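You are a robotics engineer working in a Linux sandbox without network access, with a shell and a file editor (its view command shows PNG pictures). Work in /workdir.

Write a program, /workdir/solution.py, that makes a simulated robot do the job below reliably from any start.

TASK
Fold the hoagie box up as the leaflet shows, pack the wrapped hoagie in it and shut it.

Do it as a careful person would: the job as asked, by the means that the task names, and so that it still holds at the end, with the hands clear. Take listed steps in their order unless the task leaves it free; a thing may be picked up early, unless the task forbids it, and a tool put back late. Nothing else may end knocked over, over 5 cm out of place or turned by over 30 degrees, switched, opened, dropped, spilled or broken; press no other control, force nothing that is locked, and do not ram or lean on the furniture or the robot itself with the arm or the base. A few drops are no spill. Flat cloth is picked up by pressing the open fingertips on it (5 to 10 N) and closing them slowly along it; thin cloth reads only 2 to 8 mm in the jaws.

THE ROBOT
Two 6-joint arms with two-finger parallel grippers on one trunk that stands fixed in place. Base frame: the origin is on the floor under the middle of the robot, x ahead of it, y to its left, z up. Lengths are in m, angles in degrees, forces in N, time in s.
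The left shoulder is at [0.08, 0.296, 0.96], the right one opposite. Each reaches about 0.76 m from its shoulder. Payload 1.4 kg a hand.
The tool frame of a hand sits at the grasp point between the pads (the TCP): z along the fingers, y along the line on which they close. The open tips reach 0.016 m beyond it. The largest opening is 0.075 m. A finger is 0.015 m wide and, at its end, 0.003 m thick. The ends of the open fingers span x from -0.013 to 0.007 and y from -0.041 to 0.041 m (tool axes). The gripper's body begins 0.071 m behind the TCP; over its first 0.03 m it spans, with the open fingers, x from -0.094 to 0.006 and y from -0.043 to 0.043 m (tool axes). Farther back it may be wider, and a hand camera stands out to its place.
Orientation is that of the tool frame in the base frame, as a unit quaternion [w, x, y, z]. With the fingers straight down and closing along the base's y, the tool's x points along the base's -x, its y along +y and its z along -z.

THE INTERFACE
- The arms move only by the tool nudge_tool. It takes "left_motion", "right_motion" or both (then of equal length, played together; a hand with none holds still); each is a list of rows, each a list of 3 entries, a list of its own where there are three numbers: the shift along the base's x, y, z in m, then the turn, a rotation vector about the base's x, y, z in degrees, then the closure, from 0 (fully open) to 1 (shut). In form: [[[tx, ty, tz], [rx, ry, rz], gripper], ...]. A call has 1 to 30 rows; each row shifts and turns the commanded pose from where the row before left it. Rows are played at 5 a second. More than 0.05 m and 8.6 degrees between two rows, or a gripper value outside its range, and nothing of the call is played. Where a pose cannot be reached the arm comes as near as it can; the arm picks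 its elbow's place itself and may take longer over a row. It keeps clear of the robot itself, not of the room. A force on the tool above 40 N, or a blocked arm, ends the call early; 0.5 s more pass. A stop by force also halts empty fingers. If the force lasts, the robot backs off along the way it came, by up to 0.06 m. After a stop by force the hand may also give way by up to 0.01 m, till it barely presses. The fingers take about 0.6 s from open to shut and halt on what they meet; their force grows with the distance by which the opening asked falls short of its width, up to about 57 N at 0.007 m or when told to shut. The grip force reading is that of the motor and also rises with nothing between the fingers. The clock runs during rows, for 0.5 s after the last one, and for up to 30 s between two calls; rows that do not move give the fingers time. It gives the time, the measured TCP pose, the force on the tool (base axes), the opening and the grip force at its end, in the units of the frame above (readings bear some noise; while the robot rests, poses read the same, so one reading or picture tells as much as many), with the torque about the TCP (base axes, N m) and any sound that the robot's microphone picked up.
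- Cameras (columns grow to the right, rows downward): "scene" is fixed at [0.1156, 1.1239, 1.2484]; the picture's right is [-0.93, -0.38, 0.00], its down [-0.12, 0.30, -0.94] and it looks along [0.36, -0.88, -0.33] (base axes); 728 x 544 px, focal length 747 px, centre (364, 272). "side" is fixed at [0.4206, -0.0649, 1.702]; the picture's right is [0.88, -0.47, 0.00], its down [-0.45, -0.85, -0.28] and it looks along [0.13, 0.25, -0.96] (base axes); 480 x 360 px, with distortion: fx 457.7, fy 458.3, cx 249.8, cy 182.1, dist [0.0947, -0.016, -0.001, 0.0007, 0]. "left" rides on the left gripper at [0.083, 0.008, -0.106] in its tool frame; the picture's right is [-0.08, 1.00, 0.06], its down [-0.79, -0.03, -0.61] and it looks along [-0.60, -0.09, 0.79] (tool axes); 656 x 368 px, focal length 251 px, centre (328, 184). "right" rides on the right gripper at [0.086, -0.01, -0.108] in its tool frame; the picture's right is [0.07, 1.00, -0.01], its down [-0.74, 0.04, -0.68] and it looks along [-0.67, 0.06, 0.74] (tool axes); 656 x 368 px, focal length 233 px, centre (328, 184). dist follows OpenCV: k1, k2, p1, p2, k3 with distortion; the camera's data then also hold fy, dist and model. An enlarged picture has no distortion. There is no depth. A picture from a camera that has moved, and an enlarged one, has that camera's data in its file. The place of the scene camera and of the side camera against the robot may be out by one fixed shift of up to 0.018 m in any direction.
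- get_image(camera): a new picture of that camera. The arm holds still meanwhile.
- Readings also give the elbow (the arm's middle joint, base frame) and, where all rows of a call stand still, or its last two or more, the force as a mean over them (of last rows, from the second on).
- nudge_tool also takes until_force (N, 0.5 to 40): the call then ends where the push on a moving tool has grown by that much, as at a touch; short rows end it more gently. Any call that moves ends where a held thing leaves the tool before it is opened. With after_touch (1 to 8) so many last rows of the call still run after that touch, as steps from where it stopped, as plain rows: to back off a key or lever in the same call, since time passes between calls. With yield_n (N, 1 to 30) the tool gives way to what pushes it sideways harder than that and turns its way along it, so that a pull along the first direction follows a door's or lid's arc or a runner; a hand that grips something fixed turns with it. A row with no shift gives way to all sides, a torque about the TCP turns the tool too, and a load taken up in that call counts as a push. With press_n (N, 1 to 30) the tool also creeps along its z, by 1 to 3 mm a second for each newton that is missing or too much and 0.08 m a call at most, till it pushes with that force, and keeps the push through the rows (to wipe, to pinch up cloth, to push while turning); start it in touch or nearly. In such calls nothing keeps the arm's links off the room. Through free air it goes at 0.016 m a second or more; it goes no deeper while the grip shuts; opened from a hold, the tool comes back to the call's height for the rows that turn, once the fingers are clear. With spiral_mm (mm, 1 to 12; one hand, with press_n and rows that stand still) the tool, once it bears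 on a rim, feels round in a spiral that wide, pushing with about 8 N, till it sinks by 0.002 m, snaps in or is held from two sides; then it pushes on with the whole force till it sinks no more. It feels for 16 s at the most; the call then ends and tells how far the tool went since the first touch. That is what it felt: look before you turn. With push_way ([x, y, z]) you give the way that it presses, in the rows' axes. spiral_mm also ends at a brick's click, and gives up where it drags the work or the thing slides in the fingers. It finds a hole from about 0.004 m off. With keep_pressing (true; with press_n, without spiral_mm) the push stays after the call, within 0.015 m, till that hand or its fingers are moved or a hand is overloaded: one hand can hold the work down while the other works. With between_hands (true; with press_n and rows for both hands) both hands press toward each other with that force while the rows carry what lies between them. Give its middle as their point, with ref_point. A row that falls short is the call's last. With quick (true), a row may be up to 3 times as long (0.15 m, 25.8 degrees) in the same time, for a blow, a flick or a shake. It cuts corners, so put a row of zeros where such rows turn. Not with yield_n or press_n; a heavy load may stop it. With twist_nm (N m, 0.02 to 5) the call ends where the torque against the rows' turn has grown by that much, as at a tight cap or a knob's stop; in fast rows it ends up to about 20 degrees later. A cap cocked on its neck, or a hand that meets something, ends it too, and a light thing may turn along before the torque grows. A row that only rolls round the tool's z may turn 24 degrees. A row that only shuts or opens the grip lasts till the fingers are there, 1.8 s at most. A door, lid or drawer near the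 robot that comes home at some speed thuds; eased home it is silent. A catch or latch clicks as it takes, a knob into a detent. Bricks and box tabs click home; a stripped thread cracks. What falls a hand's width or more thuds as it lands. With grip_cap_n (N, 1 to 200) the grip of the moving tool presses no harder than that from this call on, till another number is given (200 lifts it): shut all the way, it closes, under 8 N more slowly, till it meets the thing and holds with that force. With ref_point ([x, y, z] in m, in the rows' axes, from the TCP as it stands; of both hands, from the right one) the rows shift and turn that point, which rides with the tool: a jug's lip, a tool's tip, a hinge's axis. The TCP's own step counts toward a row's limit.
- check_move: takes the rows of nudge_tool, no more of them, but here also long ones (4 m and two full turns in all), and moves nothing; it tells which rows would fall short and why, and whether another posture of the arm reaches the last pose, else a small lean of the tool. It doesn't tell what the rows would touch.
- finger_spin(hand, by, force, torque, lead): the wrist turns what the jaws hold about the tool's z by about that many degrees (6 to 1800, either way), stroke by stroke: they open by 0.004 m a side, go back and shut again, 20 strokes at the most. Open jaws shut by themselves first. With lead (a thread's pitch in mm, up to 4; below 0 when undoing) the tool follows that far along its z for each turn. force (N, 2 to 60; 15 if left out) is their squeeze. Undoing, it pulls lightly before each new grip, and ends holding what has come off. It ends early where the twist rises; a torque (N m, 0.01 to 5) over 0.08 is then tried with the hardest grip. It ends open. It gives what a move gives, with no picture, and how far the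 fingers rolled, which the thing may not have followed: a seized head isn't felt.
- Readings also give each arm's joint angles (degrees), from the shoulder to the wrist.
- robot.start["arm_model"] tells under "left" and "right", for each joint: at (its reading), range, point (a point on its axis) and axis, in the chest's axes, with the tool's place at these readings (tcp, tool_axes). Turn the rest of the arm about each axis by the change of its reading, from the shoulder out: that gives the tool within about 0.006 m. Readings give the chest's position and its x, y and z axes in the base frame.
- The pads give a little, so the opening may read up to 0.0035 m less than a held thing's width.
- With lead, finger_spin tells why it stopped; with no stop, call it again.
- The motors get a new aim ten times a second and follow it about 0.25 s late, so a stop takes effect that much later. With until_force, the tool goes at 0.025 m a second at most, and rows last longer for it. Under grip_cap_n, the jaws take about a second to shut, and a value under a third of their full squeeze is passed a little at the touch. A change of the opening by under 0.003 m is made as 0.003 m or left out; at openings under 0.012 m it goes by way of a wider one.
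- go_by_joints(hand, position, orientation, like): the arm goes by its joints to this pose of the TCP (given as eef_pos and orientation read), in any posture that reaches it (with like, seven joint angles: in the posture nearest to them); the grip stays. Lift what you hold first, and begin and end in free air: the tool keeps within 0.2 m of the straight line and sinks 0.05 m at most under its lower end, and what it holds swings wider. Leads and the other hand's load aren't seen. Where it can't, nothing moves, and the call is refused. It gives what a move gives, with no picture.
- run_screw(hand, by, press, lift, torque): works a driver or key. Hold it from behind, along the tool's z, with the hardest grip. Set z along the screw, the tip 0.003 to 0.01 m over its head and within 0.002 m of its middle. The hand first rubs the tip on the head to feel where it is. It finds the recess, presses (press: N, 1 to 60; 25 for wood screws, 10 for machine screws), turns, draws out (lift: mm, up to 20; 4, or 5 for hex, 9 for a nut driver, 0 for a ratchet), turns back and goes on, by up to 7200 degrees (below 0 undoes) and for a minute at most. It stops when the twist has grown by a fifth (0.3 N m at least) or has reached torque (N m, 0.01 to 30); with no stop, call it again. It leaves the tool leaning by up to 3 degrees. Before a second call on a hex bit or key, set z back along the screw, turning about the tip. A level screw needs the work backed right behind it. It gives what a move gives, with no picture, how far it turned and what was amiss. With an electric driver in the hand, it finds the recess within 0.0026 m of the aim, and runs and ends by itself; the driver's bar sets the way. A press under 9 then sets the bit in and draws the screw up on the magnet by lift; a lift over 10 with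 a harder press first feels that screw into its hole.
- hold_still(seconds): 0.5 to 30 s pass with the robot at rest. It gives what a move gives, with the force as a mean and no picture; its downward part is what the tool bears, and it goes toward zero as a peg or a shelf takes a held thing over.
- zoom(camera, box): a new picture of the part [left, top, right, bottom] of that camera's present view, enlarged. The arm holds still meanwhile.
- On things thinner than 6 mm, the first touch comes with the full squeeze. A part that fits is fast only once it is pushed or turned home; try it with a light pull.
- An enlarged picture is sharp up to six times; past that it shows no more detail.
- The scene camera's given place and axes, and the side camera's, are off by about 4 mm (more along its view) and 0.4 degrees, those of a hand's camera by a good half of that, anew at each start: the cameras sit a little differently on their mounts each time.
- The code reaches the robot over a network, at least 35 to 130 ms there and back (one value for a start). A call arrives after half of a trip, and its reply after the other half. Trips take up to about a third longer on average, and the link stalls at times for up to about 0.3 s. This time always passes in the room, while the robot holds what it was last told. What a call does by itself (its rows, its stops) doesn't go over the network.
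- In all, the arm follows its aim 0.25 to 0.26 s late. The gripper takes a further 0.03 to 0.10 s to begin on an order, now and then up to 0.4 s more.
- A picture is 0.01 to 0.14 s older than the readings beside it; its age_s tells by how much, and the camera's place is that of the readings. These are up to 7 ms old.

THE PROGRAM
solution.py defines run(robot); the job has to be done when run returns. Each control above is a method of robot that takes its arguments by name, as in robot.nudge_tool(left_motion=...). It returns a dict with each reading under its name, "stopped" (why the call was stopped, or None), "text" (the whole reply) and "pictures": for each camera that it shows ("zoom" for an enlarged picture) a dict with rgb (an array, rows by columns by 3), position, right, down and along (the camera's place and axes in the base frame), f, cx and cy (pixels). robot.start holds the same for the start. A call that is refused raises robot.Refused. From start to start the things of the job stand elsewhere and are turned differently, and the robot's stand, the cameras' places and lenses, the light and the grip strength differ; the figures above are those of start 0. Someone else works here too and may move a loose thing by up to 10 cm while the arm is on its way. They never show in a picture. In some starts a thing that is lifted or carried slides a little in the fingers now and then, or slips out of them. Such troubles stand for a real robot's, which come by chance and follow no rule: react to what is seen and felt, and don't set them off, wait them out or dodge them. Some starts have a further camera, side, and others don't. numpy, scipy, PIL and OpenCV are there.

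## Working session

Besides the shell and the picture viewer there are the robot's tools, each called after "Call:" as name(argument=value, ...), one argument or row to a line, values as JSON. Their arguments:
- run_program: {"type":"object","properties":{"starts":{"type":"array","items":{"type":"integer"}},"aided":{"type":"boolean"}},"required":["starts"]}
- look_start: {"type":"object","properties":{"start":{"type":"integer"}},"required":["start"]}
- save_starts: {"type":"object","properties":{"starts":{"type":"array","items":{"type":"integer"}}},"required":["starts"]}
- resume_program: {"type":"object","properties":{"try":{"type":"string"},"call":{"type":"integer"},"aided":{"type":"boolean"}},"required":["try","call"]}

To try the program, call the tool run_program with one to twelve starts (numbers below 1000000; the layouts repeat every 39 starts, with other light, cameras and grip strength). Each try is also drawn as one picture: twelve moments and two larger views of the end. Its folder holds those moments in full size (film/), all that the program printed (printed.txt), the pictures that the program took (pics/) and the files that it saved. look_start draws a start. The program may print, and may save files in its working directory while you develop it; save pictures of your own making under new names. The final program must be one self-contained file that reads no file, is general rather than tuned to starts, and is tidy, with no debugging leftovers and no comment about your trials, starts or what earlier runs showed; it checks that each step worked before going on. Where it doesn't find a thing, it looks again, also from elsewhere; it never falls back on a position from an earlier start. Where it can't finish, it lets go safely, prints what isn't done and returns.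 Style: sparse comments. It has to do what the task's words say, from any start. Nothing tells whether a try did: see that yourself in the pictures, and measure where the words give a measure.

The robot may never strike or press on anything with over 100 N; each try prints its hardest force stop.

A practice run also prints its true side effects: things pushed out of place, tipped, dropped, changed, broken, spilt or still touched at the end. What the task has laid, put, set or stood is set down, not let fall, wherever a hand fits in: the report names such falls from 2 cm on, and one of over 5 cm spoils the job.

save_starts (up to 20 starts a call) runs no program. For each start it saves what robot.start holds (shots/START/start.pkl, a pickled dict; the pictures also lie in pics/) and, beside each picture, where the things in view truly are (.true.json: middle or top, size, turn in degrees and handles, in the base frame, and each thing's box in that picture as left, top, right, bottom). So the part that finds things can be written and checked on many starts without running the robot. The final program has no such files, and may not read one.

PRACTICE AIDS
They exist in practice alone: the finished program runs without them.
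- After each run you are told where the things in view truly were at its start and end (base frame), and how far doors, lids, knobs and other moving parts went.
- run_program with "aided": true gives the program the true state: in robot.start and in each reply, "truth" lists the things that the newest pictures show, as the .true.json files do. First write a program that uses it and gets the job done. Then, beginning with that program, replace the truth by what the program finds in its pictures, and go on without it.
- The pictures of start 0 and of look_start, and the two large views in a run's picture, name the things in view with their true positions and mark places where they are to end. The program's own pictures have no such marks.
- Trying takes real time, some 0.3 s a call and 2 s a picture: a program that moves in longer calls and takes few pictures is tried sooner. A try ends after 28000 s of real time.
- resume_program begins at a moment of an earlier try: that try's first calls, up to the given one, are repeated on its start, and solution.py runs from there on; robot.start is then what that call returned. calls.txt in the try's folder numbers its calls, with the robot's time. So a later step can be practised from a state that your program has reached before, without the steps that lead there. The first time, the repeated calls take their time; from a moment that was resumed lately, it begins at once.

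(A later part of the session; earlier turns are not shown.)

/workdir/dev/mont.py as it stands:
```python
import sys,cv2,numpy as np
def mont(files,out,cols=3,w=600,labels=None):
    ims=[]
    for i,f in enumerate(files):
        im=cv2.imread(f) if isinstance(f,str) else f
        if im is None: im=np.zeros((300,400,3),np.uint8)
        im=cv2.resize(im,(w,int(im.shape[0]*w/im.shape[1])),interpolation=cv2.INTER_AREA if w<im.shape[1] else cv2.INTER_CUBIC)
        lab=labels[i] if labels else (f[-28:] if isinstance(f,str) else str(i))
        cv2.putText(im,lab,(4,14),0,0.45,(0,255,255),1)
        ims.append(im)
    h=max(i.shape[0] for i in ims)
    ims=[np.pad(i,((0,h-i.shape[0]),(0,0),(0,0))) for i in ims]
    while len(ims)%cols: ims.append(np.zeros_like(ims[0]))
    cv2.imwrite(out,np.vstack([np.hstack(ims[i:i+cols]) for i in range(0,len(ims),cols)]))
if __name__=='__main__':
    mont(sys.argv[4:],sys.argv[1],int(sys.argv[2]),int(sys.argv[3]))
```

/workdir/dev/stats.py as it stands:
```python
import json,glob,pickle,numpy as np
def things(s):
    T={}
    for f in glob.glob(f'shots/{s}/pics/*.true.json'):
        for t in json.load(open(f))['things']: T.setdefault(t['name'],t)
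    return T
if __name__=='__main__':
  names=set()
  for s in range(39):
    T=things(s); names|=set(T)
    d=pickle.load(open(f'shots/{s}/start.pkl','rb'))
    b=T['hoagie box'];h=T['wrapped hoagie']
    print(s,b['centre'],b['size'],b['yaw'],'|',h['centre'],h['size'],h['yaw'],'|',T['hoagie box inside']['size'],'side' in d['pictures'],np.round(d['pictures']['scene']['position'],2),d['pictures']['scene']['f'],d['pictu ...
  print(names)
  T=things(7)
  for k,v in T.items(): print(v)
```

Call:
run_program(
  starts=[9],
  aided=true,
)

```text
start 9: the program ran to its end; ended at 1 s after 10 calls; force stops 0; side effects: none; picture: runs/003_start9/film.png
truly, at the start (base frame, m): hoagie box middle [0.408, 0.237, 0.737], turned -105.0 degrees; wrapped hoagie middle [0.598, 0.008, 0.758], turned -7.0 degrees; hoagie box inside top [0.411, 0.236, 0.738], turned -105.0 degrees; hoagie box front wall middle [0.328, 0.259, 0.737], turned to -0.0 degrees (shut 90.0, open 0.0); hoagie box left front ear middle [0.365, 0.39, 0.737], turned to -0.0 degrees (shut 90.0, open 0.0); hoagie box left outer wall middle [0.446, 0.379, 0.737], turned to -0.0 degrees (shut 90.0, open 0.0); hoagie box left wall top middle [0.455, 0.411, 0.737], turned to 0.0 degrees (shut 90.0, open 0.0); hoagie box left inner wall middle [0.464, 0.444, 0.737], turned to 0.0 degrees (shut 90.0, open 0.0); hoagie box right front ear middle [0.293, 0.128, 0.737], turned to -0.0 degrees (shut 90.0, open 0.0); hoagie box back wall middle [0.488, 0.216, 0.737], turned to -0.0 degrees (shut 90.0, open 0.0); hoagie box left back ear middle [0.522, 0.347, 0.737], turned to 0.0 degrees (shut 90.0, open 0.0); hoagie box right outer wall middle [0.369, 0.096, 0.737], turned to 0.0 degrees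 (shut 90.0, open 0.0); hoagie box right wall top middle [0.36, 0.063, 0.737], turned to 0.0 degrees (shut 90.0, open 0.0); hoagie box right back ear middle [0.451, 0.085, 0.737], turned to 0.0 degrees (shut 90.0, open 0.0); hoagie box lid middle [0.566, 0.194, 0.737], turned to -0.0 degrees (shut 90.0, open 0.0); hoagie box left lid wing middle [0.6, 0.316, 0.737], turned to 0.0 degrees (shut 90.0, open 0.0)
truly, at the end (base frame, m): hoagie box middle [0.408, 0.237, 0.737], turned -105.0 degrees; wrapped hoagie middle [0.598, 0.008, 0.758], turned -7.0 degrees; hoagie box inside top [0.411, 0.236, 0.738], turned -105.0 degrees; hoagie box front wall middle [0.328, 0.259, 0.737], turned to -0.0 degrees (shut 90.0, open 0.0); hoagie box left front ear middle [0.365, 0.39, 0.737], turned to -0.0 degrees (shut 90.0, open 0.0); hoagie box left outer wall middle [0.446, 0.379, 0.737], turned to -0.0 degrees (shut 90.0, open 0.0); hoagie box left wall top middle [0.455, 0.411, 0.737], turned to 0.0 degrees (shut 90.0, open 0.0); hoagie box left inner wall middle [0.464, 0.444, 0.737], turned to 0.0 degrees (shut 90.0, open 0.0); hoagie box right front ear middle [0.293, 0.128, 0.737], turned to -0.0 degrees (shut 90.0, open 0.0); hoagie box back wall middle [0.488, 0.216, 0.737], turned to -0.0 degrees (shut 90.0, open 0.0); hoagie box left back ear middle [0.522, 0.347, 0.737], turned to 0.0 degrees (shut 90.0, open 0.0); hoagie box right outer wall middle [0.369, 0.096, 0.737], turned to 0.0 degrees (shut 90.0, open 0.0); hoagie box right wall top middle [0.36, 0.063, 0.737], turned to 0.0 degrees (shut 90.0, open 0.0); hoagie box right back ear middle [0.451, 0.085, 0.737], turned to 0.0 degrees (shut 90.0, open 0.0); hoagie box lid middle [0.566, 0.194, 0.737], turned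 to -0.0 degrees (shut 90.0, open 0.0); hoagie box left lid wing middle [0.6, 0.316, 0.737], turned to 0.0 degrees (shut 90.0, open 0.0)
truly, parts that move: hoagie box front wall turns from 90 (shut) to 0 (open) degrees: -0 at the start, -0 to -0 on the way, -0 at the end; hoagie box left front ear turns from 90 (shut) to 0 (open) degrees: -0 at the start, -0 to -0 on the way, -0 at the end; hoagie box left outer wall turns from 90 (shut) to 0 (open) degrees: -0 at the start, -0 to -0 on the way, -0 at the end; hoagie box left wall top turns from 90 (shut) to 0 (open) degrees: 0 at the start, 0 to 0 on the way, 0 at the end; hoagie box left inner wall turns from 90 (shut) to 0 (open) degrees: 0 at the start, 0 to 0 on the way, 0 at the end; hoagie box right front ear turns from 90 (shut) to 0 (open) degrees: -0 at the start, -0 to -0 on the way, -0 at the end; hoagie box back wall turns from 90 (shut) to 0 (open) degrees: -0 at the start, -0 to -0 on the way, -0 at the end; hoagie box left back ear turns from 90 (shut) to 0 (open) degrees: 0 at the start, 0 to 0 on the way, 0 at the end
```

```bash
cd /workdir; ls runs/003_start9 runs/003_start9/pics; cat runs/003_start9/calls.txt; python3 dev/mont.py view/m.png 3 640 runs/003_start9/pics/00[2-9]_zoom.png runs/003_start9/pics/010_zoom.png
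```

```text
runs/003_start9:
calls.txt
film
film.png
pics
printed.txt
solution.py

runs/003_start9/pics:
000_left.json
000_left.png
000_right.json
000_right.png
000_scene.json
000_scene.png
000_side.json
000_side.png
001_zoom.json
001_zoom.png
002_zoom.json
002_zoom.png
003_zoom.json
003_zoom.png
004_zoom.json
004_zoom.png
005_zoom.json
005_zoom.png
006_zoom.json
006_zoom.png
007_zoom.json
007_zoom.png
008_zoom.json
008_zoom.png
009_zoom.json
009_zoom.png
010_zoom.json
010_zoom.png
1 0.1 s zoom
2 0.3 s zoom
3 0.4 s zoom
4 0.5 s zoom
5 0.7 s zoom
6 0.8 s zoom
7 0.9 s zoom
8 1.1 s zoom
9 1.2 s zoom
10 1.4 s zoom
```

View /workdir/view/m.png

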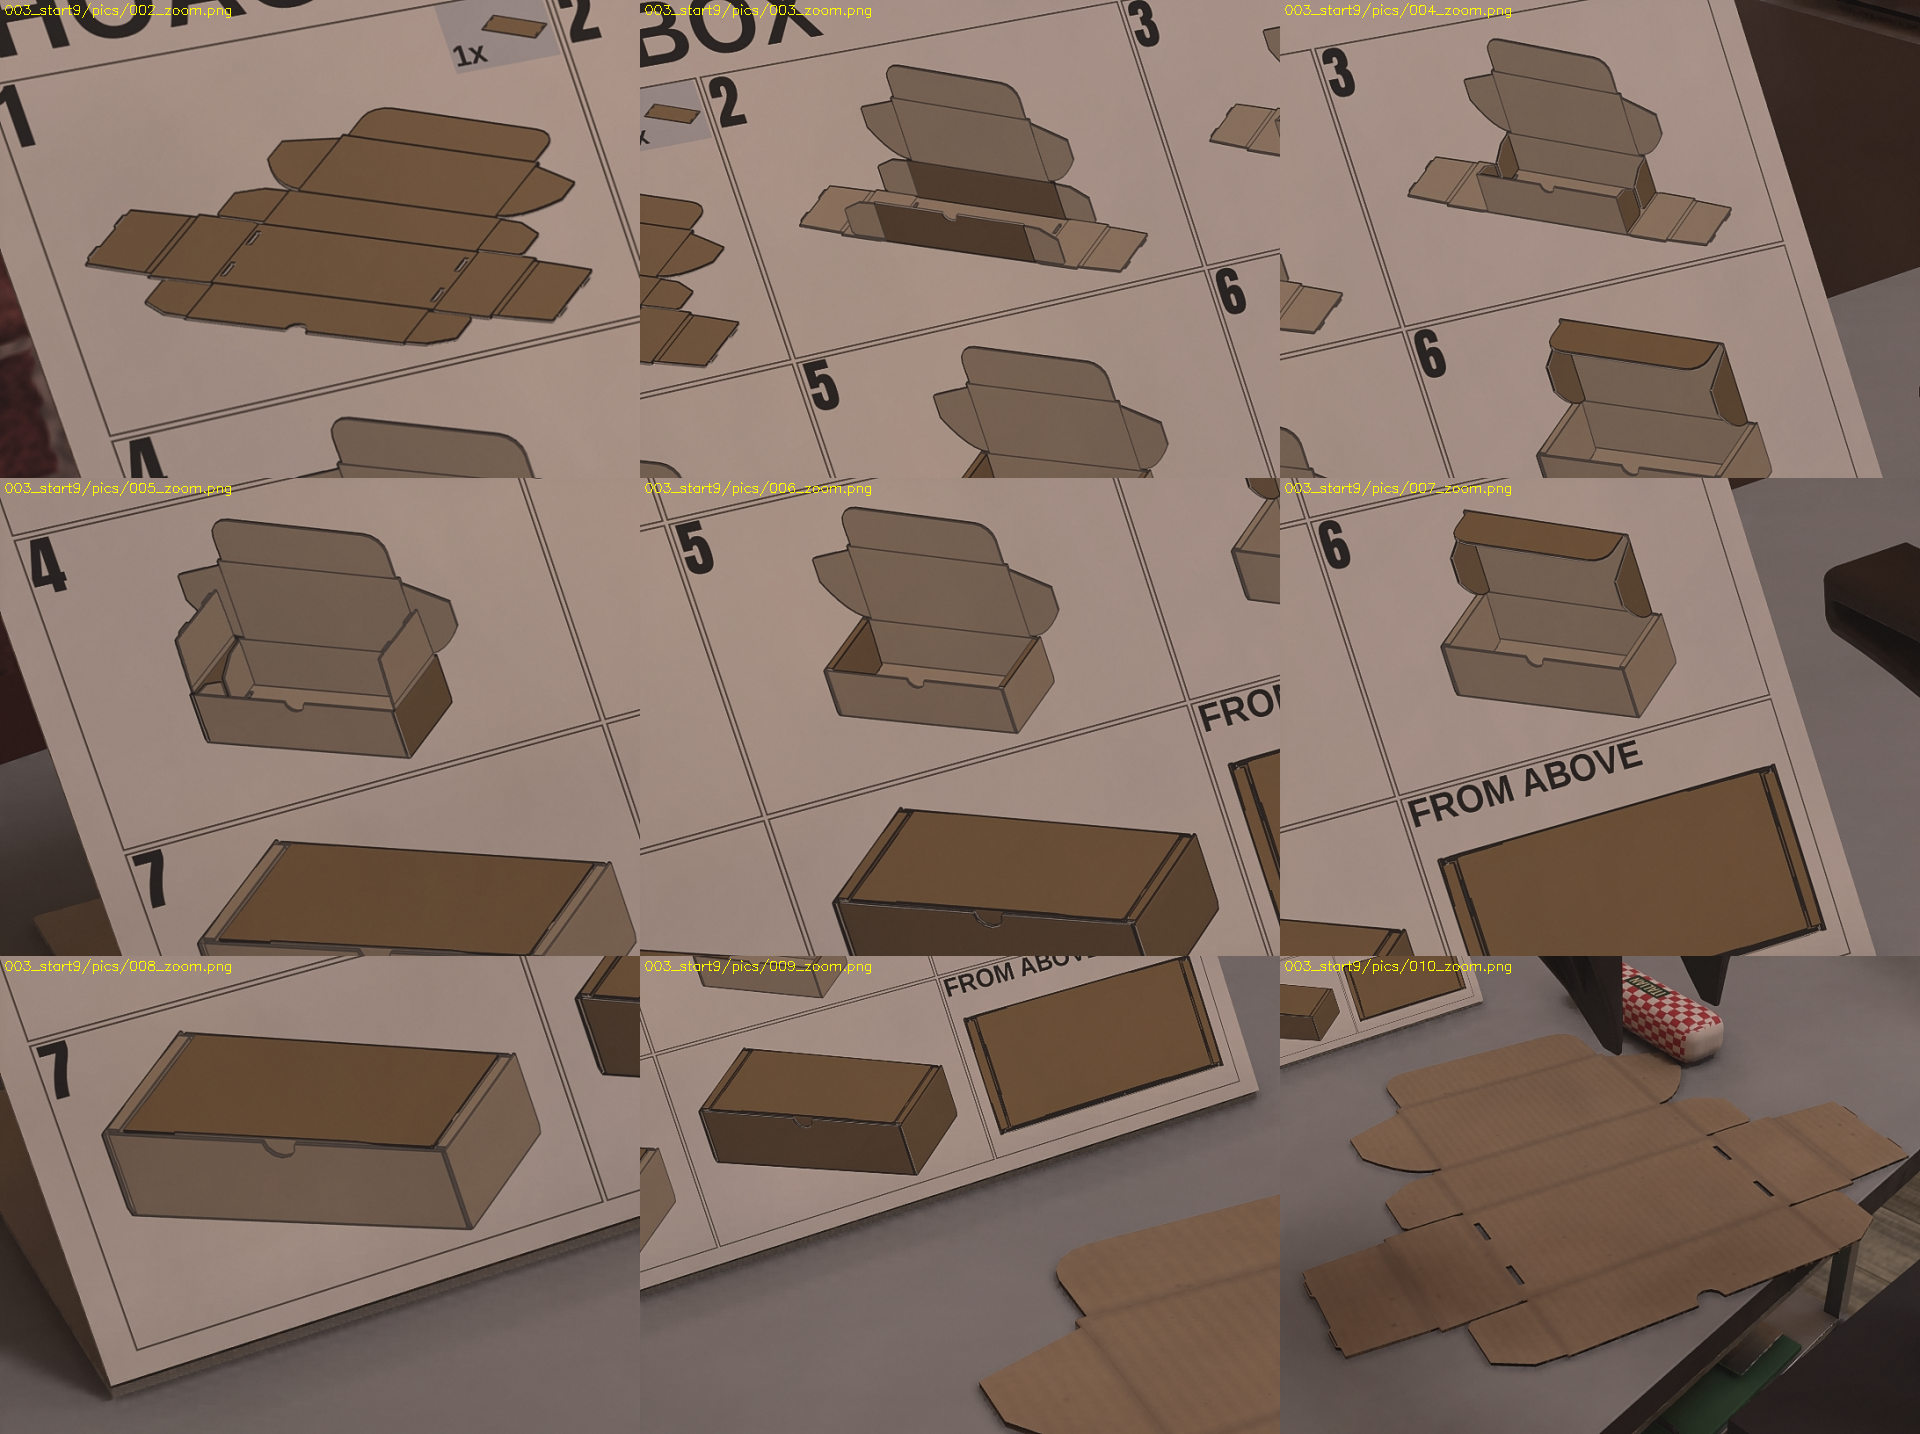

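```bash
cd /workdir; cat > dev/geo.py <<'E'
import sys; sys.path.insert(0,'dev')
from stats import things
import numpy as np, collections
acc=collections.defaultdict(list)
poses={}
for s in range(39):
    T=things(s); b=T['hoagie box']
    c=np.array(b['centre'])
    # refine yaw from left/right inner wall
    yaw=np.radians(b['yaw']+90)
    if 'hoagie box left inner wall' in T and 'hoagie box right inner wall' in T:
        d=np.array(T['hoagie box left inner wall']['centre'])-T['hoagie box right inner wall']['centre']
        yaw=np.arctan2(-d[0],d[1])
    R=np.array([[np.cos(yaw),-np.sin(yaw),0],[np.sin(yaw),np.cos(yaw),0],[0,0,1]])
    poses[s]=(c,yaw)
    for k,t in T.items():
        for f in ('centre','pivot','top'):
            if f in t and 'wrapped' not in k: acc[k,f].append(R.T@(np.array(t[f])-c))
        if 'handles' in t: acc[k,'handle'].append(R.T@(np.array(t['handles'][0])-c))
        if 'wrapped' in k: print(s,np.round(R.T@(np.array(t['centre'])-c),3),round(t['yaw']-np.degrees(yaw)), 'box yaw',round(np.degrees(yaw),1))
for k in sorted(acc): print(k,len(acc[k]),np.round(np.mean(acc[k],0)*1000,1),np.round(np.std(acc[k],0)*1000,1))
print([ (k,t) for k,t in things(2).items() if 'tuck' in k or 'right lid' in k])
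E
python3 dev/geo.py
cat > dev/rect.py <<'E'
import json,cv2,numpy as np
def proj(cam,P):
    P=np.asarray(P,float)-np.array(cam['position'])
    x=P@np.array(cam['right']);y=P@np.array(cam['down']);z=P@np.array(cam['along'])
    x=x/z;y=y/z
    if 'dist' in cam:
        k1,k2,p1,p2,k3=cam['dist']; r2=x*x+y*y; k=1+k1*r2+k2*r2**2+k3*r2**3
        x,y=x*k+2*p1*x*y+p2*(r2+2*x*x),y*k+p1*(r2+2*y*y)+2*p2*x*y
    return np.stack([cam['cx']+cam['f']*x,cam['cy']+cam.get('fy',cam['f'])*y],-1)
def rect(png,c,yaw,z,res=0.0005,ur=(-0.14,0.3),vr=(-0.27,0.27)):
    cam=json.load(open(png[:-4]+'.json')); im=cv2.imread(png)
    u=np.arange(ur[1],ur[0],-res);v=np.arange(vr[1],vr[0],-res)
    V,U=np.meshgrid(v,u)
    X=c[0]+np.cos(yaw)*U-np.sin(yaw)*V;Y=c[1]+np.sin(yaw)*U+np.cos(yaw)*V
    p=proj(cam,np.stack([X,Y,np.full_like(X,z)],-1)).astype(np.float32)
    return cv2.remap(im,p[...,0],p[...,1],cv2.INTER_CUBIC)
if __name__=='__main__':
    im=rect('runs/003_start9/pics/010_zoom.png',[0.408,0.237],np.radians(-15),0.7385,res=0.0004)
    im=np.clip(im*1.5,0,255).astype(np.uint8)
    for i in range(0,im.shape[0],125): cv2.line(im,(0,i),(20,i),(0,255,0)); cv2.putText(im,str(round(300-i*0.4)),(22,i+4),0,0.4,(0,255,0))
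    for i in range(50,im.shape[1],125): cv2.line(im,(i,0),(i,20),(0,255,0)); cv2.putText(im,str(round(270-i*0.4)),(i-10,32),0,0.4,(0,255,0))
    cv2.imwrite('view/r.png',im)
E
python3 dev/rect.py
```

```text
0 [ 0.191 -0.249  0.021] -33 box yaw 14.7
1 [ 0.175 -0.234  0.021] -32 box yaw -1.0
2 [ 0.157 -0.237  0.021] 19 box yaw 1.0
3 [ 0.226 -0.184  0.021] 67 box yaw -18.0
4 [-0.015 -0.33   0.021] -56 box yaw 38.0
5 [ 0.134 -0.317  0.021] -17 box yaw 13.0
6 [ 0.195 -0.197  0.021] -28 box yaw -7.1
7 [ 0.075 -0.355  0.021] -2 box yaw 14.0
8 [ 0.367 -0.112  0.021] 33 box yaw -35.0
9 [ 0.243 -0.172  0.021] 8 box yaw -15.0
10 [ 0.185 -0.226  0.021] -8 box yaw -1.9
11 [ 0.287 -0.161  0.021] -1 box yaw -22.8
12 [ 0.11  -0.287  0.021] -2 box yaw 12.8
13 [ 0.265 -0.223  0.021] 14 box yaw -6.0
14 [ 0.121 -0.27   0.021] -2 box yaw 12.0
15 [ 0.167 -0.277  0.021] -23 box yaw 17.7
16 [ 0.173 -0.259  0.021] -15 box yaw 7.0
17 [ 0.123 -0.283  0.021] -11 box yaw -9.0
18 [ 0.221 -0.232  0.021] -7 box yaw 9.0
19 [ 0.158 -0.284  0.021] -13 box yaw 19.8
20 [ 0.231 -0.214  0.021] 39 box yaw -7.7
21 [ 0.144 -0.283  0.021] -28 box yaw 8.0
22 [ 0.215 -0.187  0.021] 27 box yaw 0.8
23 [ 0.169 -0.318  0.021] -59 box yaw 19.0
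24 [ 0.182 -0.222  0.021] 6 box yaw -7.4
25 [ 0.184 -0.234  0.021] -16 box yaw -0.7
26 [ 0.155 -0.262  0.021] 13 box yaw 15.0
27 [ 0.224 -0.212  0.021] -27 box yaw -14.0
28 [ 0.179 -0.232  0.021] 12 box yaw 1.1
29 [ 0.244 -0.262  0.021] 14 box yaw 1.0
30 [ 0.227 -0.198  0.021] -3 box yaw -9.2
31 [ 0.241 -0.171  0.021] 29 box yaw -14.0
32 [ 0.249 -0.259  0.021] -27 box yaw -10.0
33 [ 0.234 -0.211  0.021] -17 box yaw -10.0
34 [ 0.308 -0.228  0.021] 10 box yaw -21.0
35 [ 0.191 -0.321  0.021] -15 box yaw 3.0
36 [ 0.261 -0.156  0.021] 50 box yaw -17.0
37 [ 0.259 -0.19   0.021] 25 box yaw -21.1
38 [ 0.234 -0.225  0.021] 8 box yaw -16.6
('hoagie box', 'centre') 39 [0. 0. 0.] [0. 0. 0.]
('hoagie box back wall', 'centre') 39 [83.2  0.   0. ] [0.4 0.5 0. ]
('hoagie box back wall', 'pivot') 39 [52.6 -0.   0. ] [0.4 0.5 0. ]
('hoagie box front wall', 'centre') 39 [-82.7  -0.    0. ] [0.3 0.5 0. ]
('hoagie box front wall', 'pivot') 39 [-52.4   0.    0. ] [0.4 0.4 0. ]
('hoagie box inside', 'top') 39 [4.  0.  1.4] [0.3 0.3 0.5]
('hoagie box left back ear', 'centre') 39 [ 81.5 135.5   0. ] [0.6 0.4 0. ]
('hoagie box left back ear', 'handle') 39 [ 77.7 152.9   0. ] [0.6 0.4 0. ]
('hoagie box left back ear', 'pivot') 39 [ 83.8 112.4   0. ] [0.5 0.4 0. ]
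('hoagie box left front ear', 'centre') 39 [-81.6 135.4   0. ] [0.6 0.5 0. ]
('hoagie box left front ear', 'handle') 39 [-77.8 152.8   0. ] [0.6 0.4 0. ]
('hoagie box left front ear', 'pivot') 39 [-83.8 112.3   0. ] [0.5 0.6 0. ]
('hoagie box left inner wall', 'centre') 38 [-1.000e-01  2.136e+02  0.000e+00] [0.8 0.5 0. ]
('hoagie box left inner wall', 'handle') 38 [-1.000e-01  2.358e+02  0.000e+00] [0.8 0.4 0. ]
('hoagie box left inner wall', 'pivot') 38 [-1.000e-01  1.835e+02  0.000e+00] [0.7 0.5 0. ]
('hoagie box left lid wing', 'centre') 23 [164.4 127.    0. ] [0.6 0.7 0. ]
('hoagie box left lid wing', 'handle') 23 [174.7 148.6   0. ] [0.7 0.9 0. ]
('hoagie box left lid wing', 'pivot') 23 [162.7 104.9   0. ] [0.5 0.8 0. ]
('hoagie box left outer wall', 'centre') 39 [-1.000e-01  1.465e+02  0.000e+00] [0.7 0.4 0. ]
('hoagie box left outer wall', 'pivot') 39 [ -0.  115.7   0. ] [0.5 0.4 0. ]
('hoagie box left wall top', 'centre') 39 [ -0.2 180.3   0. ] [0.7 0.4 0. ]
('hoagie box left wall top', 'pivot') 39 [ -0.  176.8   0. ] [0.6 0.4 0. ]
('hoagie box lid', 'centre') 32 [1.646e+02 1.000e-01 0.000e+00] [0.4 0.8 0. ]
('hoagie box lid', 'pivot') 32 [113.6   0.    0. ] [0.4 0.6 0. ]
('hoagie box right back ear', 'centre') 37 [  81.7 -135.4    0. ] [0.7 0.5 0. ]
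('hoagie box right back ear', 'handle') 37 [  78.  -152.9    0. ] [0.8 0.5 0. ]
('hoagie box right back ear', 'pivot') 37 [  84.  -112.3    0. ] [0.7 0.4 0. ]
('hoagie box right front ear', 'centre') 38 [ -81.4 -135.5    0. ] [0.6 0.4 0. ]
('hoagie box right front ear', 'handle') 38 [ -77.6 -152.9    0. ] [0.7 0.4 0. ]
('hoagie box right front ear', 'pivot') 38 [ -83.6 -112.5    0. ] [0.6 0.5 0. ]
('hoagie box right inner wall', 'centre') 20 [   0.  -213.7    0. ] [0.3 0.4 0. ]
('hoagie box right inner wall', 'handle') 20 [   0. -236.    0.] [0.5 0.4 0. ]
('hoagie box right inner wall', 'pivot') 20 [-1.000e-01 -1.836e+02  0.000e+00] [0.4 0.3 0. ]
('hoagie box right lid wing', 'centre') 7 [ 164.9 -126.9    0. ] [0.3 0.4 0. ]
('hoagie box right lid wing', 'handle') 7 [ 175.1 -148.4    0. ] [0.4 0.3 0. ]
('hoagie box right lid wing', 'pivot') 7 [ 163.  -104.6    0. ] [0.4 0.4 0. ]
('hoagie box right outer wall', 'centre') 39 [   0.2 -146.5    0. ] [0.7 0.5 0. ]
('hoagie box right outer wall', 'pivot') 39 [   0.2 -115.8    0. ] [0.6 0.4 0. ]
('hoagie box right wall top', 'centre') 36 [ 1.000e-01 -1.804e+02  0.000e+00] [0.7 0.4 0. ]
('hoagie box right wall top', 'pivot') 36 [ 1.000e-01 -1.768e+02  0.000e+00] [0.8 0.4 0. ]
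('hoagie box tuck flap', 'centre') 3 [242.4   1.    0. ] [0.2 0.2 0. ]
('hoagie box tuck flap', 'handle') 3 [261.2   1.1   0. ] [0.3 0.8 0. ]
('hoagie box tuck flap', 'pivot') 3 [215.1   0.8   0. ] [0.1 0.4 0. ]
[]
```

View /workdir/view/r.png

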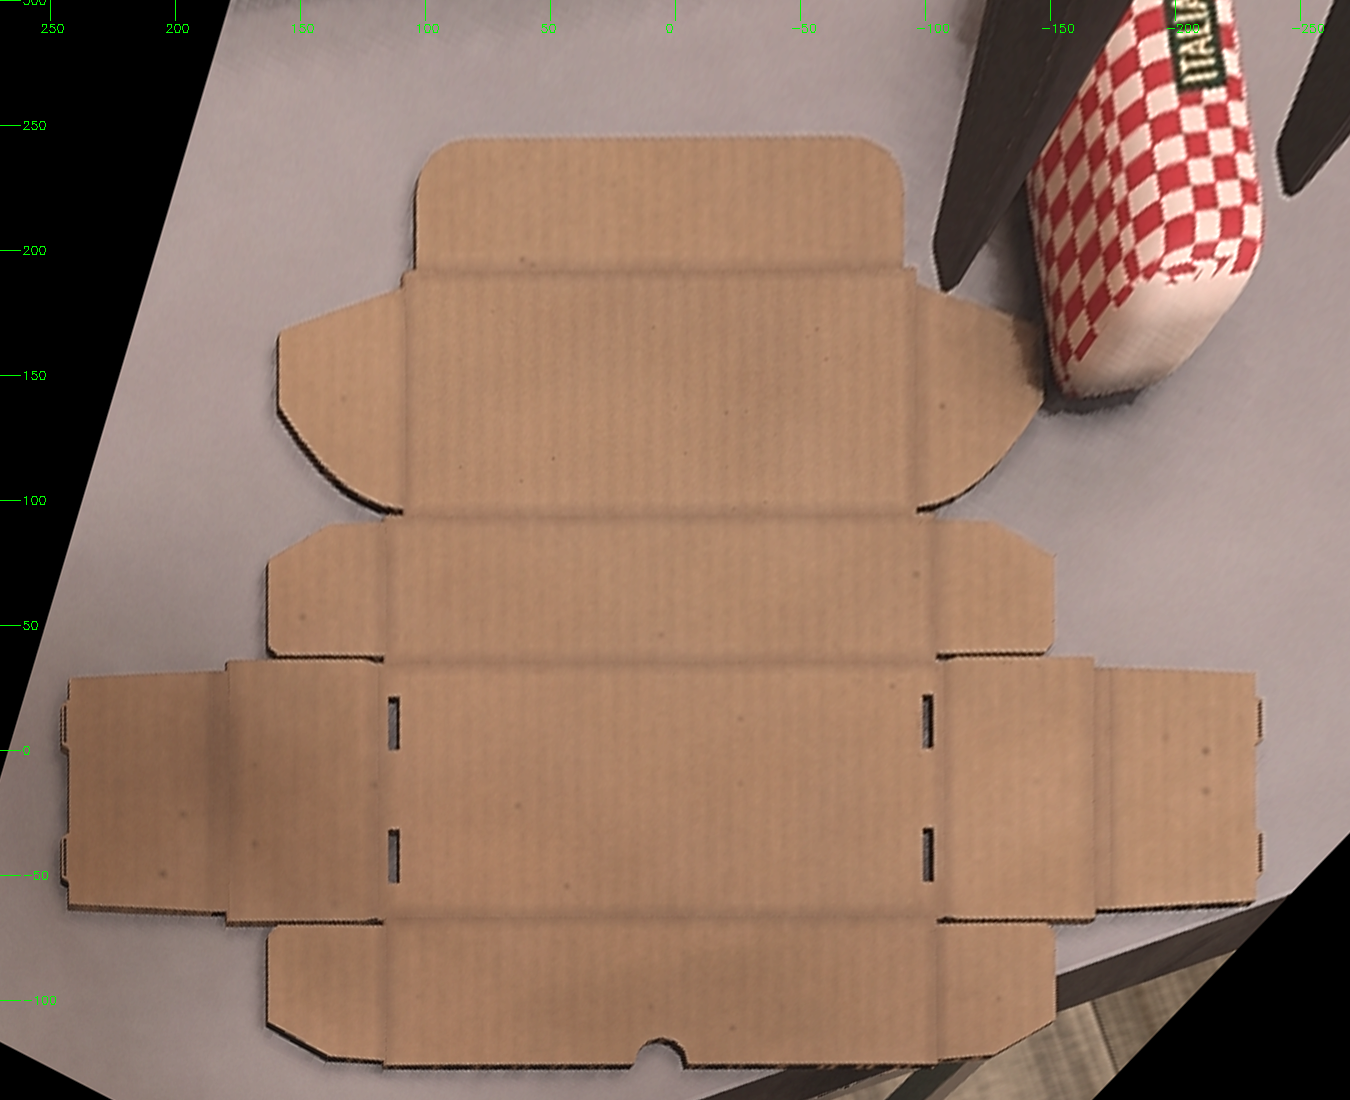

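```bash
cd /workdir; cat > solution.py <<'E'
import numpy as np, time
def show(r,tag):
    print(tag,r['t'],'L',r['left_eef_pos'],r['left_orientation'],r['left_contact_force'],r['left_opening'],'R',r['right_eef_pos'],r['right_contact_force'],r['stopped'],list(r.get('pictures',{}).keys()), len(r.get('truth',[])))
def proj(cam,P):
    P=np.asarray(P,float)-np.array(cam['position'])
    return np.array([cam['cx']+cam['f']*(P@cam['right'])/(P@cam['along']),cam['cy']+cam['f']*(P@cam['down'])/(P@cam['along'])])
def run(robot):
    sc=robot.start['pictures']['scene']
    def z(r,h='left',w=90):
        p=proj(sc,np.array(r[h+'_eef_pos'])+[0,0,0.06])
        robot.zoom(camera='scene',box=[int(max(0,p[0]-w*4/3)),int(max(0,p[1]-w)),int(min(728,p[0]+w*4/3)),int(min(544,p[1]+w))])
    print([m for m in dir(robot) if not m.startswith('_')])
    show(robot.start,'start')
    r=robot.nudge_tool(left_motion=[[[0,0,-0.02],[0,0,0],0]]*5); show(r,'down .1'); print(r['text']); print(r.keys())
    z(r)
    for i in range(3):
        r=robot.nudge_tool(left_motion=[[[0,0,0],[0,0,0],0]]*2); show(r,'still')
    for i in range(6):
        r=robot.nudge_tool(left_motion=[[[0.002,0,0],[0,0,0],0]]); show(r,'x+2')
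    for i in range(6):
        r=robot.nudge_tool(left_motion=[[[-0.002,0,0],[0,0,0],0]]); show(r,'x-2')
    for i in range(5):
        r=robot.nudge_tool(left_motion=[[[0,0,0.002],[0,0,0],0]]); show(r,'z+2')
    for i in range(5):
        r=robot.nudge_tool(left_motion=[[[0,0.002,0],[0,0,0],0]]); show(r,'y+2')
    r=robot.nudge_tool(left_motion=[[[0,0,0],[0,0,0],1]]*4); show(r,'shut'); z(r)
    r=robot.nudge_tool(left_motion=[[[0,0,0],[0,0,-15],1]]*5); show(r,'turn'); z(r)
    robot.get_image(camera='left')
    r=robot.nudge_tool(left_motion=[[[0,0,0],[0,0,0],0]]*4); show(r,'open'); z(r)
    r=robot.nudge_tool(left_motion=[[[0,0,0],[0,0,15],0]]*10); show(r,'turn'); z(r)
    r=robot.nudge_tool(left_motion=[[[0,0,0],[0,0,0],1]]*4); show(r,'shut'); z(r)
E
```

```text
(no output)
```

Call:
run_program(
  starts=[7],
  aided=true,
)

```text
start 7: the program ran to its end; ended at 32 s after 38 calls; force stops 0; side effects: none; picture: runs/004_start7/film.png
truly, at the start (base frame, m): hoagie box middle [0.407, 0.092, 0.744], turned -76.0 degrees; wrapped hoagie middle [0.566, -0.234, 0.765], turned 12.0 degrees; hoagie box inside top [0.41, 0.093, 0.745], turned -76.0 degrees; hoagie box left front ear middle [0.296, 0.204, 0.744], turned to -0.0 degrees (shut 90.0, open 0.0); hoagie box left outer wall middle [0.372, 0.234, 0.744], turned to -0.0 degrees (shut 90.0, open 0.0); hoagie box front wall middle [0.326, 0.072, 0.744], turned to -0.0 degrees (shut 90.0, open 0.0); hoagie box left wall top middle [0.364, 0.267, 0.744], turned to 0.0 degrees (shut 90.0, open 0.0); hoagie box left inner wall middle [0.357, 0.3, 0.744], turned to 0.0 degrees (shut 90.0, open 0.0); hoagie box left back ear middle [0.454, 0.243, 0.744], turned to 0.0 degrees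 (shut 90.0, open 0.0); hoagie box back wall middle [0.487, 0.111, 0.744], turned to -0.0 degrees (shut 90.0, open 0.0); hoagie box right front ear middle [0.359, -0.059, 0.744], turned to -0.0 degrees (shut 90.0, open 0.0); hoagie box left lid wing middle [0.537, 0.254, 0.744], turned to 0.0 degrees (shut 90.0, open 0.0); hoagie box right outer wall middle [0.441, -0.051, 0.744], turned to 0.0 degrees (shut 90.0, open 0.0); hoagie box lid middle [0.567, 0.13, 0.744], turned to -0.0 degrees (shut 90.0, open 0.0); hoagie box right back ear middle [0.518, -0.021, 0.744], turned to 0.0 degrees (shut 90.0, open 0.0); hoagie box right wall top middle [0.449, -0.084, 0.744], turned to 0.0 degrees (shut 90.0, open 0.0)
truly, at the end (base frame, m): hoagie box middle [0.407, 0.092, 0.744], turned -76.0 degrees; wrapped hoagie middle [0.566, -0.234, 0.765], turned 12.0 degrees; hoagie box inside top [0.41, 0.093, 0.745], turned -76.0 degrees; hoagie box left front ear middle [0.296, 0.204, 0.744], turned to -0.0 degrees (shut 90.0, open 0.0); hoagie box left outer wall middle [0.372, 0.234, 0.744], turned to -0.0 degrees (shut 90.0, open 0.0); hoagie box left wall top middle [0.364, 0.267, 0.744], turned to 0.0 degrees (shut 90.0, open 0.0); hoagie box front wall middle [0.326, 0.072, 0.744], turned to -0.0 degrees (shut 90.0, open 0.0); hoagie box left inner wall middle [0.357, 0.3, 0.744], turned to 0.0 degrees (shut 90.0, open 0.0); hoagie box left back ear middle [0.454, 0.243, 0.744], turned to 0.0 degrees (shut 90.0, open 0.0); hoagie box back wall middle [0.487, 0.111, 0.744], turned to -0.0 degrees (shut 90.0, open 0.0); hoagie box right front ear middle [0.359, -0.059, 0.744], turned to -0.0 degrees (shut 90.0, open 0.0); hoagie box left lid wing middle [0.537, 0.254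, 0.744], turned to 0.0 degrees (shut 90.0, open 0.0); hoagie box right outer wall middle [0.441, -0.051, 0.744], turned to 0.0 degrees (shut 90.0, open 0.0); hoagie box lid middle [0.567, 0.13, 0.744], turned to -0.0 degrees (shut 90.0, open 0.0); hoagie box right back ear middle [0.518, -0.021, 0.744], turned to 0.0 degrees (shut 90.0, open 0.0); hoagie box right wall top middle [0.449, -0.084, 0.744], turned to 0.0 degrees (shut 90.0, open 0.0)
truly, parts that move: hoagie box left front ear turns from 90 (shut) to 0 (open) degrees: -0 at the start, -0 to -0 on the way, -0 at the end; hoagie box left outer wall turns from 90 (shut) to 0 (open) degrees: -0 at the start, -0 to -0 on the way, -0 at the end; hoagie box front wall turns from 90 (shut) to 0 (open) degrees: -0 at the start, -0 to -0 on the way, -0 at the end; hoagie box left wall top turns from 90 (shut) to 0 (open) degrees: 0 at the start, 0 to 0 on the way, 0 at the end; hoagie box left inner wall turns from 90 (shut) to 0 (open) degrees: 0 at the start, 0 to 0 on the way, 0 at the end; hoagie box left back ear turns from 90 (shut) to 0 (open) degrees: 0 at the start, 0 to 0 on the way, 0 at the end; hoagie box back wall turns from 90 (shut) to 0 (open) degrees: -0 at the start, -0 to -0 on the way, -0 at the end; hoagie box right front ear turns from 90 (shut) to 0 (open) degrees: -0 at the start, -0 to -0 on the way, -0 at the end
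1.0, 0.0] [1.1, -1.4, -0.5] 0.075 R [0.2669, -0.461, 0.9535] [-0.6, 0.0, -0.2] None [] 16
x-2 13.1 L [0.2946, 0.1675, 0.889] [0.005, 0.001, 1.0, 0.0] [1.5, -0.5, 0.4] 0.075 R [0.2669, -0.461, 0.9535] [-0.3, -0.9, -1.0] None [] 16
x-2 13.9 L [0.292, 0.1675, 0.8892] [0.005, 0.001, 1.0, 0.0] [1.8, -1.0, 0.2] 0.075 R [0.2669, -0.461, 0.9535] [0.5, 0.1, 0.8] None [] 16
z+2 14.7 L [0.2915, 0.1679, 0.8894] [0.003, 0.001, 1.0, 0.0] [0.0, -0.2, -0.9] 0.075 R [0.2669, -0.461, 0.9535] [0.2, 0.0, -0.3] None [] 16
z+2 15.4 L [0.2917, 0.1679, 0.8917] [0.004, 0.001, 1.0, 0.0] [0.2, 0.2, -0.3] 0.075 R [0.2669, -0.461, 0.9535] [-0.8, 0.3, -0.7] None [] 16
z+2 16.2 L [0.2916, 0.1677, 0.8934] [0.003, 0.001, 1.0, 0.0] [-0.1, 0.8, -0.6] 0.075 R [0.2669, -0.461, 0.9535] [0.2, -0.1, 0.5] None [] 16
z+2 17.0 L [0.2914, 0.1684, 0.8956] [0.003, 0.0, 1.0, 0.0] [-0.4, 0.8, -2.2] 0.075 R [0.2669, -0.461, 0.9535] [0.5, 1.0, -0.7] None [] 16
z+2 17.7 L [0.2914, 0.1679, 0.8977] [0.004, 0.001, 1.0, 0.0] [0.8, -0.2, -0.1] 0.075 R [0.2669, -0.461, 0.9535] [-0.1, -0.4, -0.2] None [] 16
y+2 18.5 L [0.2919, 0.1686, 0.8977] [0.004, 0.0, 1.0, 0.0] [-0.2, -0.4, -0.2] 0.075 R [0.2669, -0.461, 0.9535] [0.3, 0.2, -0.2] None [] 16
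y+2 19.3 L [0.2921, 0.1698, 0.8986] [0.005, 0.0, 1.0, -0.001] [0.5, -0.4, -0.2] 0.075 R [0.2669, -0.461, 0.9535] [0.4, 0.1, -0.5] None [] 16
y+2 20.0 L [0.2933, 0.1713, 0.8996] [0.008, -0.001, 1.0, -0.002] [0.8, -1.1, -0.8] 0.075 R [0.2669, -0.461, 0.9535] [0.2, 0.0, 0.1] None [] 16
y+2 20.8 L [0.2931, 0.1737, 0.8998] [0.008, -0.001, 1.0, -0.002] [1.1, -0.9, -0.3] 0.075 R [0.2669, -0.461, 0.9535] [0.7, -0.6, 0.8] None [] 16
y+2 21.6 L [0.2925, 0.1756, 0.8996] [0.006, -0.001, 1.0, -0.001] [0.0, -1.3, -1.0] 0.075 R [0.2669, -0.461, 0.9535] [0.0, -0.4, 0.1] None [] 16
shut 23.4 L [0.2924, 0.1759, 0.8995] [0.006, -0.001, 1.0, -0.001] [0.4, -0.9, 0.3] 0.0 R [0.2669, -0.461, 0.9535] [-0.1, 0.3, 0.7] None [] 16
turn 25.0 L [0.2924, 0.1778, 0.8996] [0.004, 0.606, 0.796, -0.005] [-1.0, 0.7, -0.7] 0.0 R [0.2669, -0.4611, 0.9535] [-0.2, -0.1, -0.1] None [] 16
open 26.9 L [0.2913, 0.1778, 0.8998] [0.002, 0.608, 0.794, -0.006] [-0.9, 0.7, -0.1] 0.0748 R [0.2669, -0.461, 0.9535] [0.4, -0.6, 0.5] None [] 16
turn 29.6 L [0.2911, 0.1764, 0.9] [0.006, -0.606, 0.796, 0.005] [-0.3, 1.3, 0.7] 0.0748 R [0.2669, -0.461, 0.9535] [-0.3, 0.5, 0.7] None [] 16
shut 31.6 L [0.2915, 0.1766, 0.8998] [0.006, -0.607, 0.794, 0.005] [-0.6, 0.6, 0.2] 0.0 R [0.2669, -0.461, 0.9535] [0.3, -0.4, 0.6] None [] 16
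```

```bash
cd /workdir; d=$(ls -d runs/*|tail -1); cat $d/printed.txt; ls $d/pics | grep png
```

```text
['Refused', 'start']
start 0.0 L [0.292, 0.1668, 0.99] [0.007, 0.0, 1.0, -0.002] [0.3, 0.3, -0.7] 0.075 R [0.2669, -0.461, 0.9535] [-0.4, 0.2, 0.5] None ['scene', 'right', 'left', 'side'] 16
down .1 1.6 L [0.2928, 0.166, 0.8921] [0.009, 0.0, 1.0, -0.003] [1.8, -0.8, 0.8] 0.075 R [0.2669, -0.461, 0.9535] [0.6, 0.8, -0.6] None [] 16
t: 1.6
left_eef_pos: [0.2928, 0.166, 0.8921]
left_orientation: [0.009, 0.0, 1.0, -0.003]
left_contact_force: [1.8, -0.8, 0.8]
left_moment: [0.03, 0.04, 0.01]
left_opening: 0.075
left_gripper_force: 0.1
left_joint angles: [25.9, 10.1, 0.0, 113.8, 55.1, 90.2, 25.9]
left_elbow: [0.1201, 0.271, 1.22]
right_eef_pos: [0.2669, -0.461, 0.9535]
right_orientation: [-0.002, 0.002, 1.0, -0.003]
right_contact_force: [0.6, 0.8, -0.6]
right_moment: [0.0, 0.05, -0.01]
right_opening: 0.075
right_gripper_force: 0.0
right_joint angles: [-32.5, 6.0, 0.0, 104.4, 69.6, 90.5, -32.3]
right_elbow: [0.1001, -0.3261, 1.2231]
left joints allow a turn about the tool's z of: [150.0, -90.0]
chest position: [0.0, 0.0001, 0.9598]
chest axes: [[1.0, 0.0, 0.0], [0.0, 1.0, 0.0], [0.0, 0.0, 1.0]]
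dict_keys(['stopped', 'text', 't', 'left_eef_pos', 'left_orientation', 'left_contact_force', 'left_moment', 'left_opening', 'left_gripper_force', 'left_joint angles', 'left_elbow', 'right_eef_pos', 'right_orientation', 'right_contact_force', 'right_moment', 'right_opening', 'right_gripper_force', 'right_joint angles', 'right_elbow', "left joints allow a turn about the tool's z of", 'chest position', 'chest axes', 'truth', 'pictures'])
still 2.8 L [0.292, 0.167, 0.8914] [0.008, 0.0, 1.0, -0.002] [-0.5, -0.3, 0.0] 0.075 R [0.2669, -0.461, 0.9535] [-0.2, -0.1, -0.2] None [] 16
still 3.7 L [0.292, 0.167, 0.8914] [0.008, 0.0, 1.0, -0.002] [-0.3, -0.8, 0.4] 0.075 R [0.2669, -0.461, 0.9535] [0.2, 0.2, 0.5] None [] 16
still 4.7 L [0.292, 0.167, 0.8914] [0.008, 0.0, 1.0, -0.002] [0.1, -0.5, 0.7] 0.075 R [0.2669, -0.461, 0.9535] [-0.3, 0.1, 0.2] None [] 16
x+2 5.5 L [0.2921, 0.1674, 0.8896] [0.005, -0.001, 1.0, -0.001] [-0.8, -0.7, 0.0] 0.075 R [0.2669, -0.461, 0.9535] [0.2, 0.1, -0.7] None [] 16
x+2 6.2 L [0.2944, 0.1667, 0.8899] [0.006, -0.001, 1.0, -0.001] [-1.7, 1.3, 0.2] 0.075 R [0.2669, -0.461, 0.9535] [0.3, -0.3, -0.4] None [] 16
x+2 7.0 L [0.2972, 0.1669, 0.8902] [0.008, -0.001, 1.0, -0.002] [-1.3, 0.0, 0.0] 0.075 R [0.2669, -0.461, 0.9535] [-0.6, 0.6, -0.4] None [] 16
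x+2 7.8 L [0.2997, 0.1666, 0.8901] [0.008, -0.001, 1.0, -0.002] [-0.9, -0.6, 0.4] 0.075 R [0.2669, -0.461, 0.9535] [0.3, -0.8, 0.0] None [] 16
x+2 8.5 L [0.3017, 0.1662, 0.89] [0.009, -0.001, 1.0, -0.002] [-2.3, 1.2, 0.2] 0.075 R [0.2669, -0.461, 0.9535] [-0.7, 0.7, 0.3] None [] 16
x+2 9.3 L [0.3032, 0.1664, 0.8904] [0.009, -0.001, 1.0, -0.002] [-0.4, -0.5, -0.4] 0.075 R [0.2669, -0.461, 0.9535] [0.8, -0.2, 0.2] None [] 16
x-2 10.1 L [0.3031, 0.166, 0.8905] [0.009, 0.0, 1.0, -0.002] [0.8, -1.0, -0.6] 0.075 R [0.2669, -0.461, 0.9535] [1.4, 0.2, -0.9] None [] 16
x-2 10.8 L [0.3008, 0.1662, 0.8894] [0.006, 0.001, 1.0, -0.001] [1.4, -1.0, -0.2] 0.075 R [0.2669, -0.461, 0.9535] [0.0, 0.1, -0.9] None [] 16
x-2 11.6 L [0.2992, 0.1668, 0.8897] [0.006, 0.001, 1.0, -0.001] [2.4, -0.8, 0.2] 0.075 R [0.2669, -0.461, 0.9535] [-0.3, -0.2, 0.1] None [] 16
x-2 12.4 L [0.2962, 0.1677, 0.8891] [0.004, 0.001, 1.0, 0.0] [1.1, -1.4, -0.5] 0.075 R [0.2669, -0.461, 0.9535] [-0.6, 0.0, -0.2] None [] 16
x-2 13.1 L [0.2946, 0.1675, 0.889] [0.005, 0.001, 1.0, 0.0] [1.5, -0.5, 0.4] 0.075 R [0.2669, -0.461, 0.9535] [-0.3, -0.9, -1.0] None [] 16
x-2 13.9 L [0.292, 0.1675, 0.8892] [0.005, 0.001, 1.0, 0.0] [1.8, -1.0, 0.2] 0.075 R [0.2669, -0.461, 0.9535] [0.5, 0.1, 0.8] None [] 16
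z+2 14.7 L [0.2915, 0.1679, 0.8894] [0.003, 0.001, 1.0, 0.0] [0.0, -0.2, -0.9] 0.075 R [0.2669, -0.461, 0.9535] [0.2, 0.0, -0.3] None [] 16
z+2 15.4 L [0.2917, 0.1679, 0.8917] [0.004, 0.001, 1.0, 0.0] [0.2, 0.2, -0.3] 0.075 R [0.2669, -0.461, 0.9535] [-0.8, 0.3, -0.7] None [] 16
z+2 16.2 L [0.2916, 0.1677, 0.8934] [0.003, 0.001, 1.0, 0.0] [-0.1, 0.8, -0.6] 0.075 R [0.2669, -0.461, 0.9535] [0.2, -0.1, 0.5] None [] 16
z+2 17.0 L [0.2914, 0.1684, 0.8956] [0.003, 0.0, 1.0, 0.0] [-0.4, 0.8, -2.2] 0.075 R [0.2669, -0.461, 0.9535] [0.5, 1.0, -0.7] None [] 16
z+2 17.7 L [0.2914, 0.1679, 0.8977] [0.004, 0.001, 1.0, 0.0] [0.8, -0.2, -0.1] 0.075 R [0.2669, -0.461, 0.9535] [-0.1, -0.4, -0.2] None [] 16
y+2 18.5 L [0.2919, 0.1686, 0.8977] [0.004, 0.0, 1.0, 0.0] [-0.2, -0.4, -0.2] 0.075 R [0.2669, -0.461, 0.9535] [0.3, 0.2, -0.2] None [] 16
y+2 19.3 L [0.2921, 0.1698, 0.8986] [0.005, 0.0, 1.0, -0.001] [0.5, -0.4, -0.2] 0.075 R [0.2669, -0.461, 0.9535] [0.4, 0.1, -0.5] None [] 16
y+2 20.0 L [0.2933, 0.1713, 0.8996] [0.008, -0.001, 1.0, -0.002] [0.8, -1.1, -0.8] 0.075 R [0.2669, -0.461, 0.9535] [0.2, 0.0, 0.1] None [] 16
y+2 20.8 L [0.2931, 0.1737, 0.8998] [0.008, -0.001, 1.0, -0.002] [1.1, -0.9, -0.3] 0.075 R [0.2669, -0.461, 0.9535] [0.7, -0.6, 0.8] None [] 16
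y+2 21.6 L [0.2925, 0.1756, 0.8996] [0.006, -0.001, 1.0, -0.001] [0.0, -1.3, -1.0] 0.075 R [0.2669, -0.461, 0.9535] [0.0, -0.4, 0.1] None [] 16
shut 23.4 L [0.2924, 0.1759, 0.8995] [0.006, -0.001, 1.0, -0.001] [0.4, -0.9, 0.3] 0.0 R [0.2669, -0.461, 0.9535] [-0.1, 0.3, 0.7] None [] 16
turn 25.0 L [0.2924, 0.1778, 0.8996] [0.004, 0.606, 0.796, -0.005] [-1.0, 0.7, -0.7] 0.0 R [0.2669, -0.4611, 0.9535] [-0.2, -0.1, -0.1] None [] 16
open 26.9 L [0.2913, 0.1778, 0.8998] [0.002, 0.608, 0.794, -0.006] [-0.9, 0.7, -0.1] 0.0748 R [0.2669, -0.461, 0.9535] [0.4, -0.6, 0.5] None [] 16
turn 29.6 L [0.2911, 0.1764, 0.9] [0.006, -0.606, 0.796, 0.005] [-0.3, 1.3, 0.7] 0.0748 R [0.2669, -0.461, 0.9535] [-0.3, 0.5, 0.7] None [] 16
shut 31.6 L [0.2915, 0.1766, 0.8998] [0.006, -0.607, 0.794, 0.005] [-0.6, 0.6, 0.2] 0.0 R [0.2669, -0.461, 0.9535] [0.3, -0.4, 0.6] None [] 16
000_left.png
000_right.png
000_scene.png
000_side.png
002_zoom.png
033_zoom.png
035_zoom.png
036_left.png
039_zoom.png
041_zoom.png
043_zoom.png
```

```bash
cd /workdir; d=runs/004_start7/pics; python3 - <<'E'
import sys; sys.path.insert(0,'dev')
from mont import mont
import cv2,numpy as np
d='runs/004_start7/pics/'
ims=[(255*(cv2.imread(d+f+'.png')/255.)**0.6).astype(np.uint8) for f in ['002_zoom','033_zoom','035_zoom','039_zoom','043_zoom','036_left']]
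mont(ims,'view/m.png',3,600)
E
```

```text
(no output)
```

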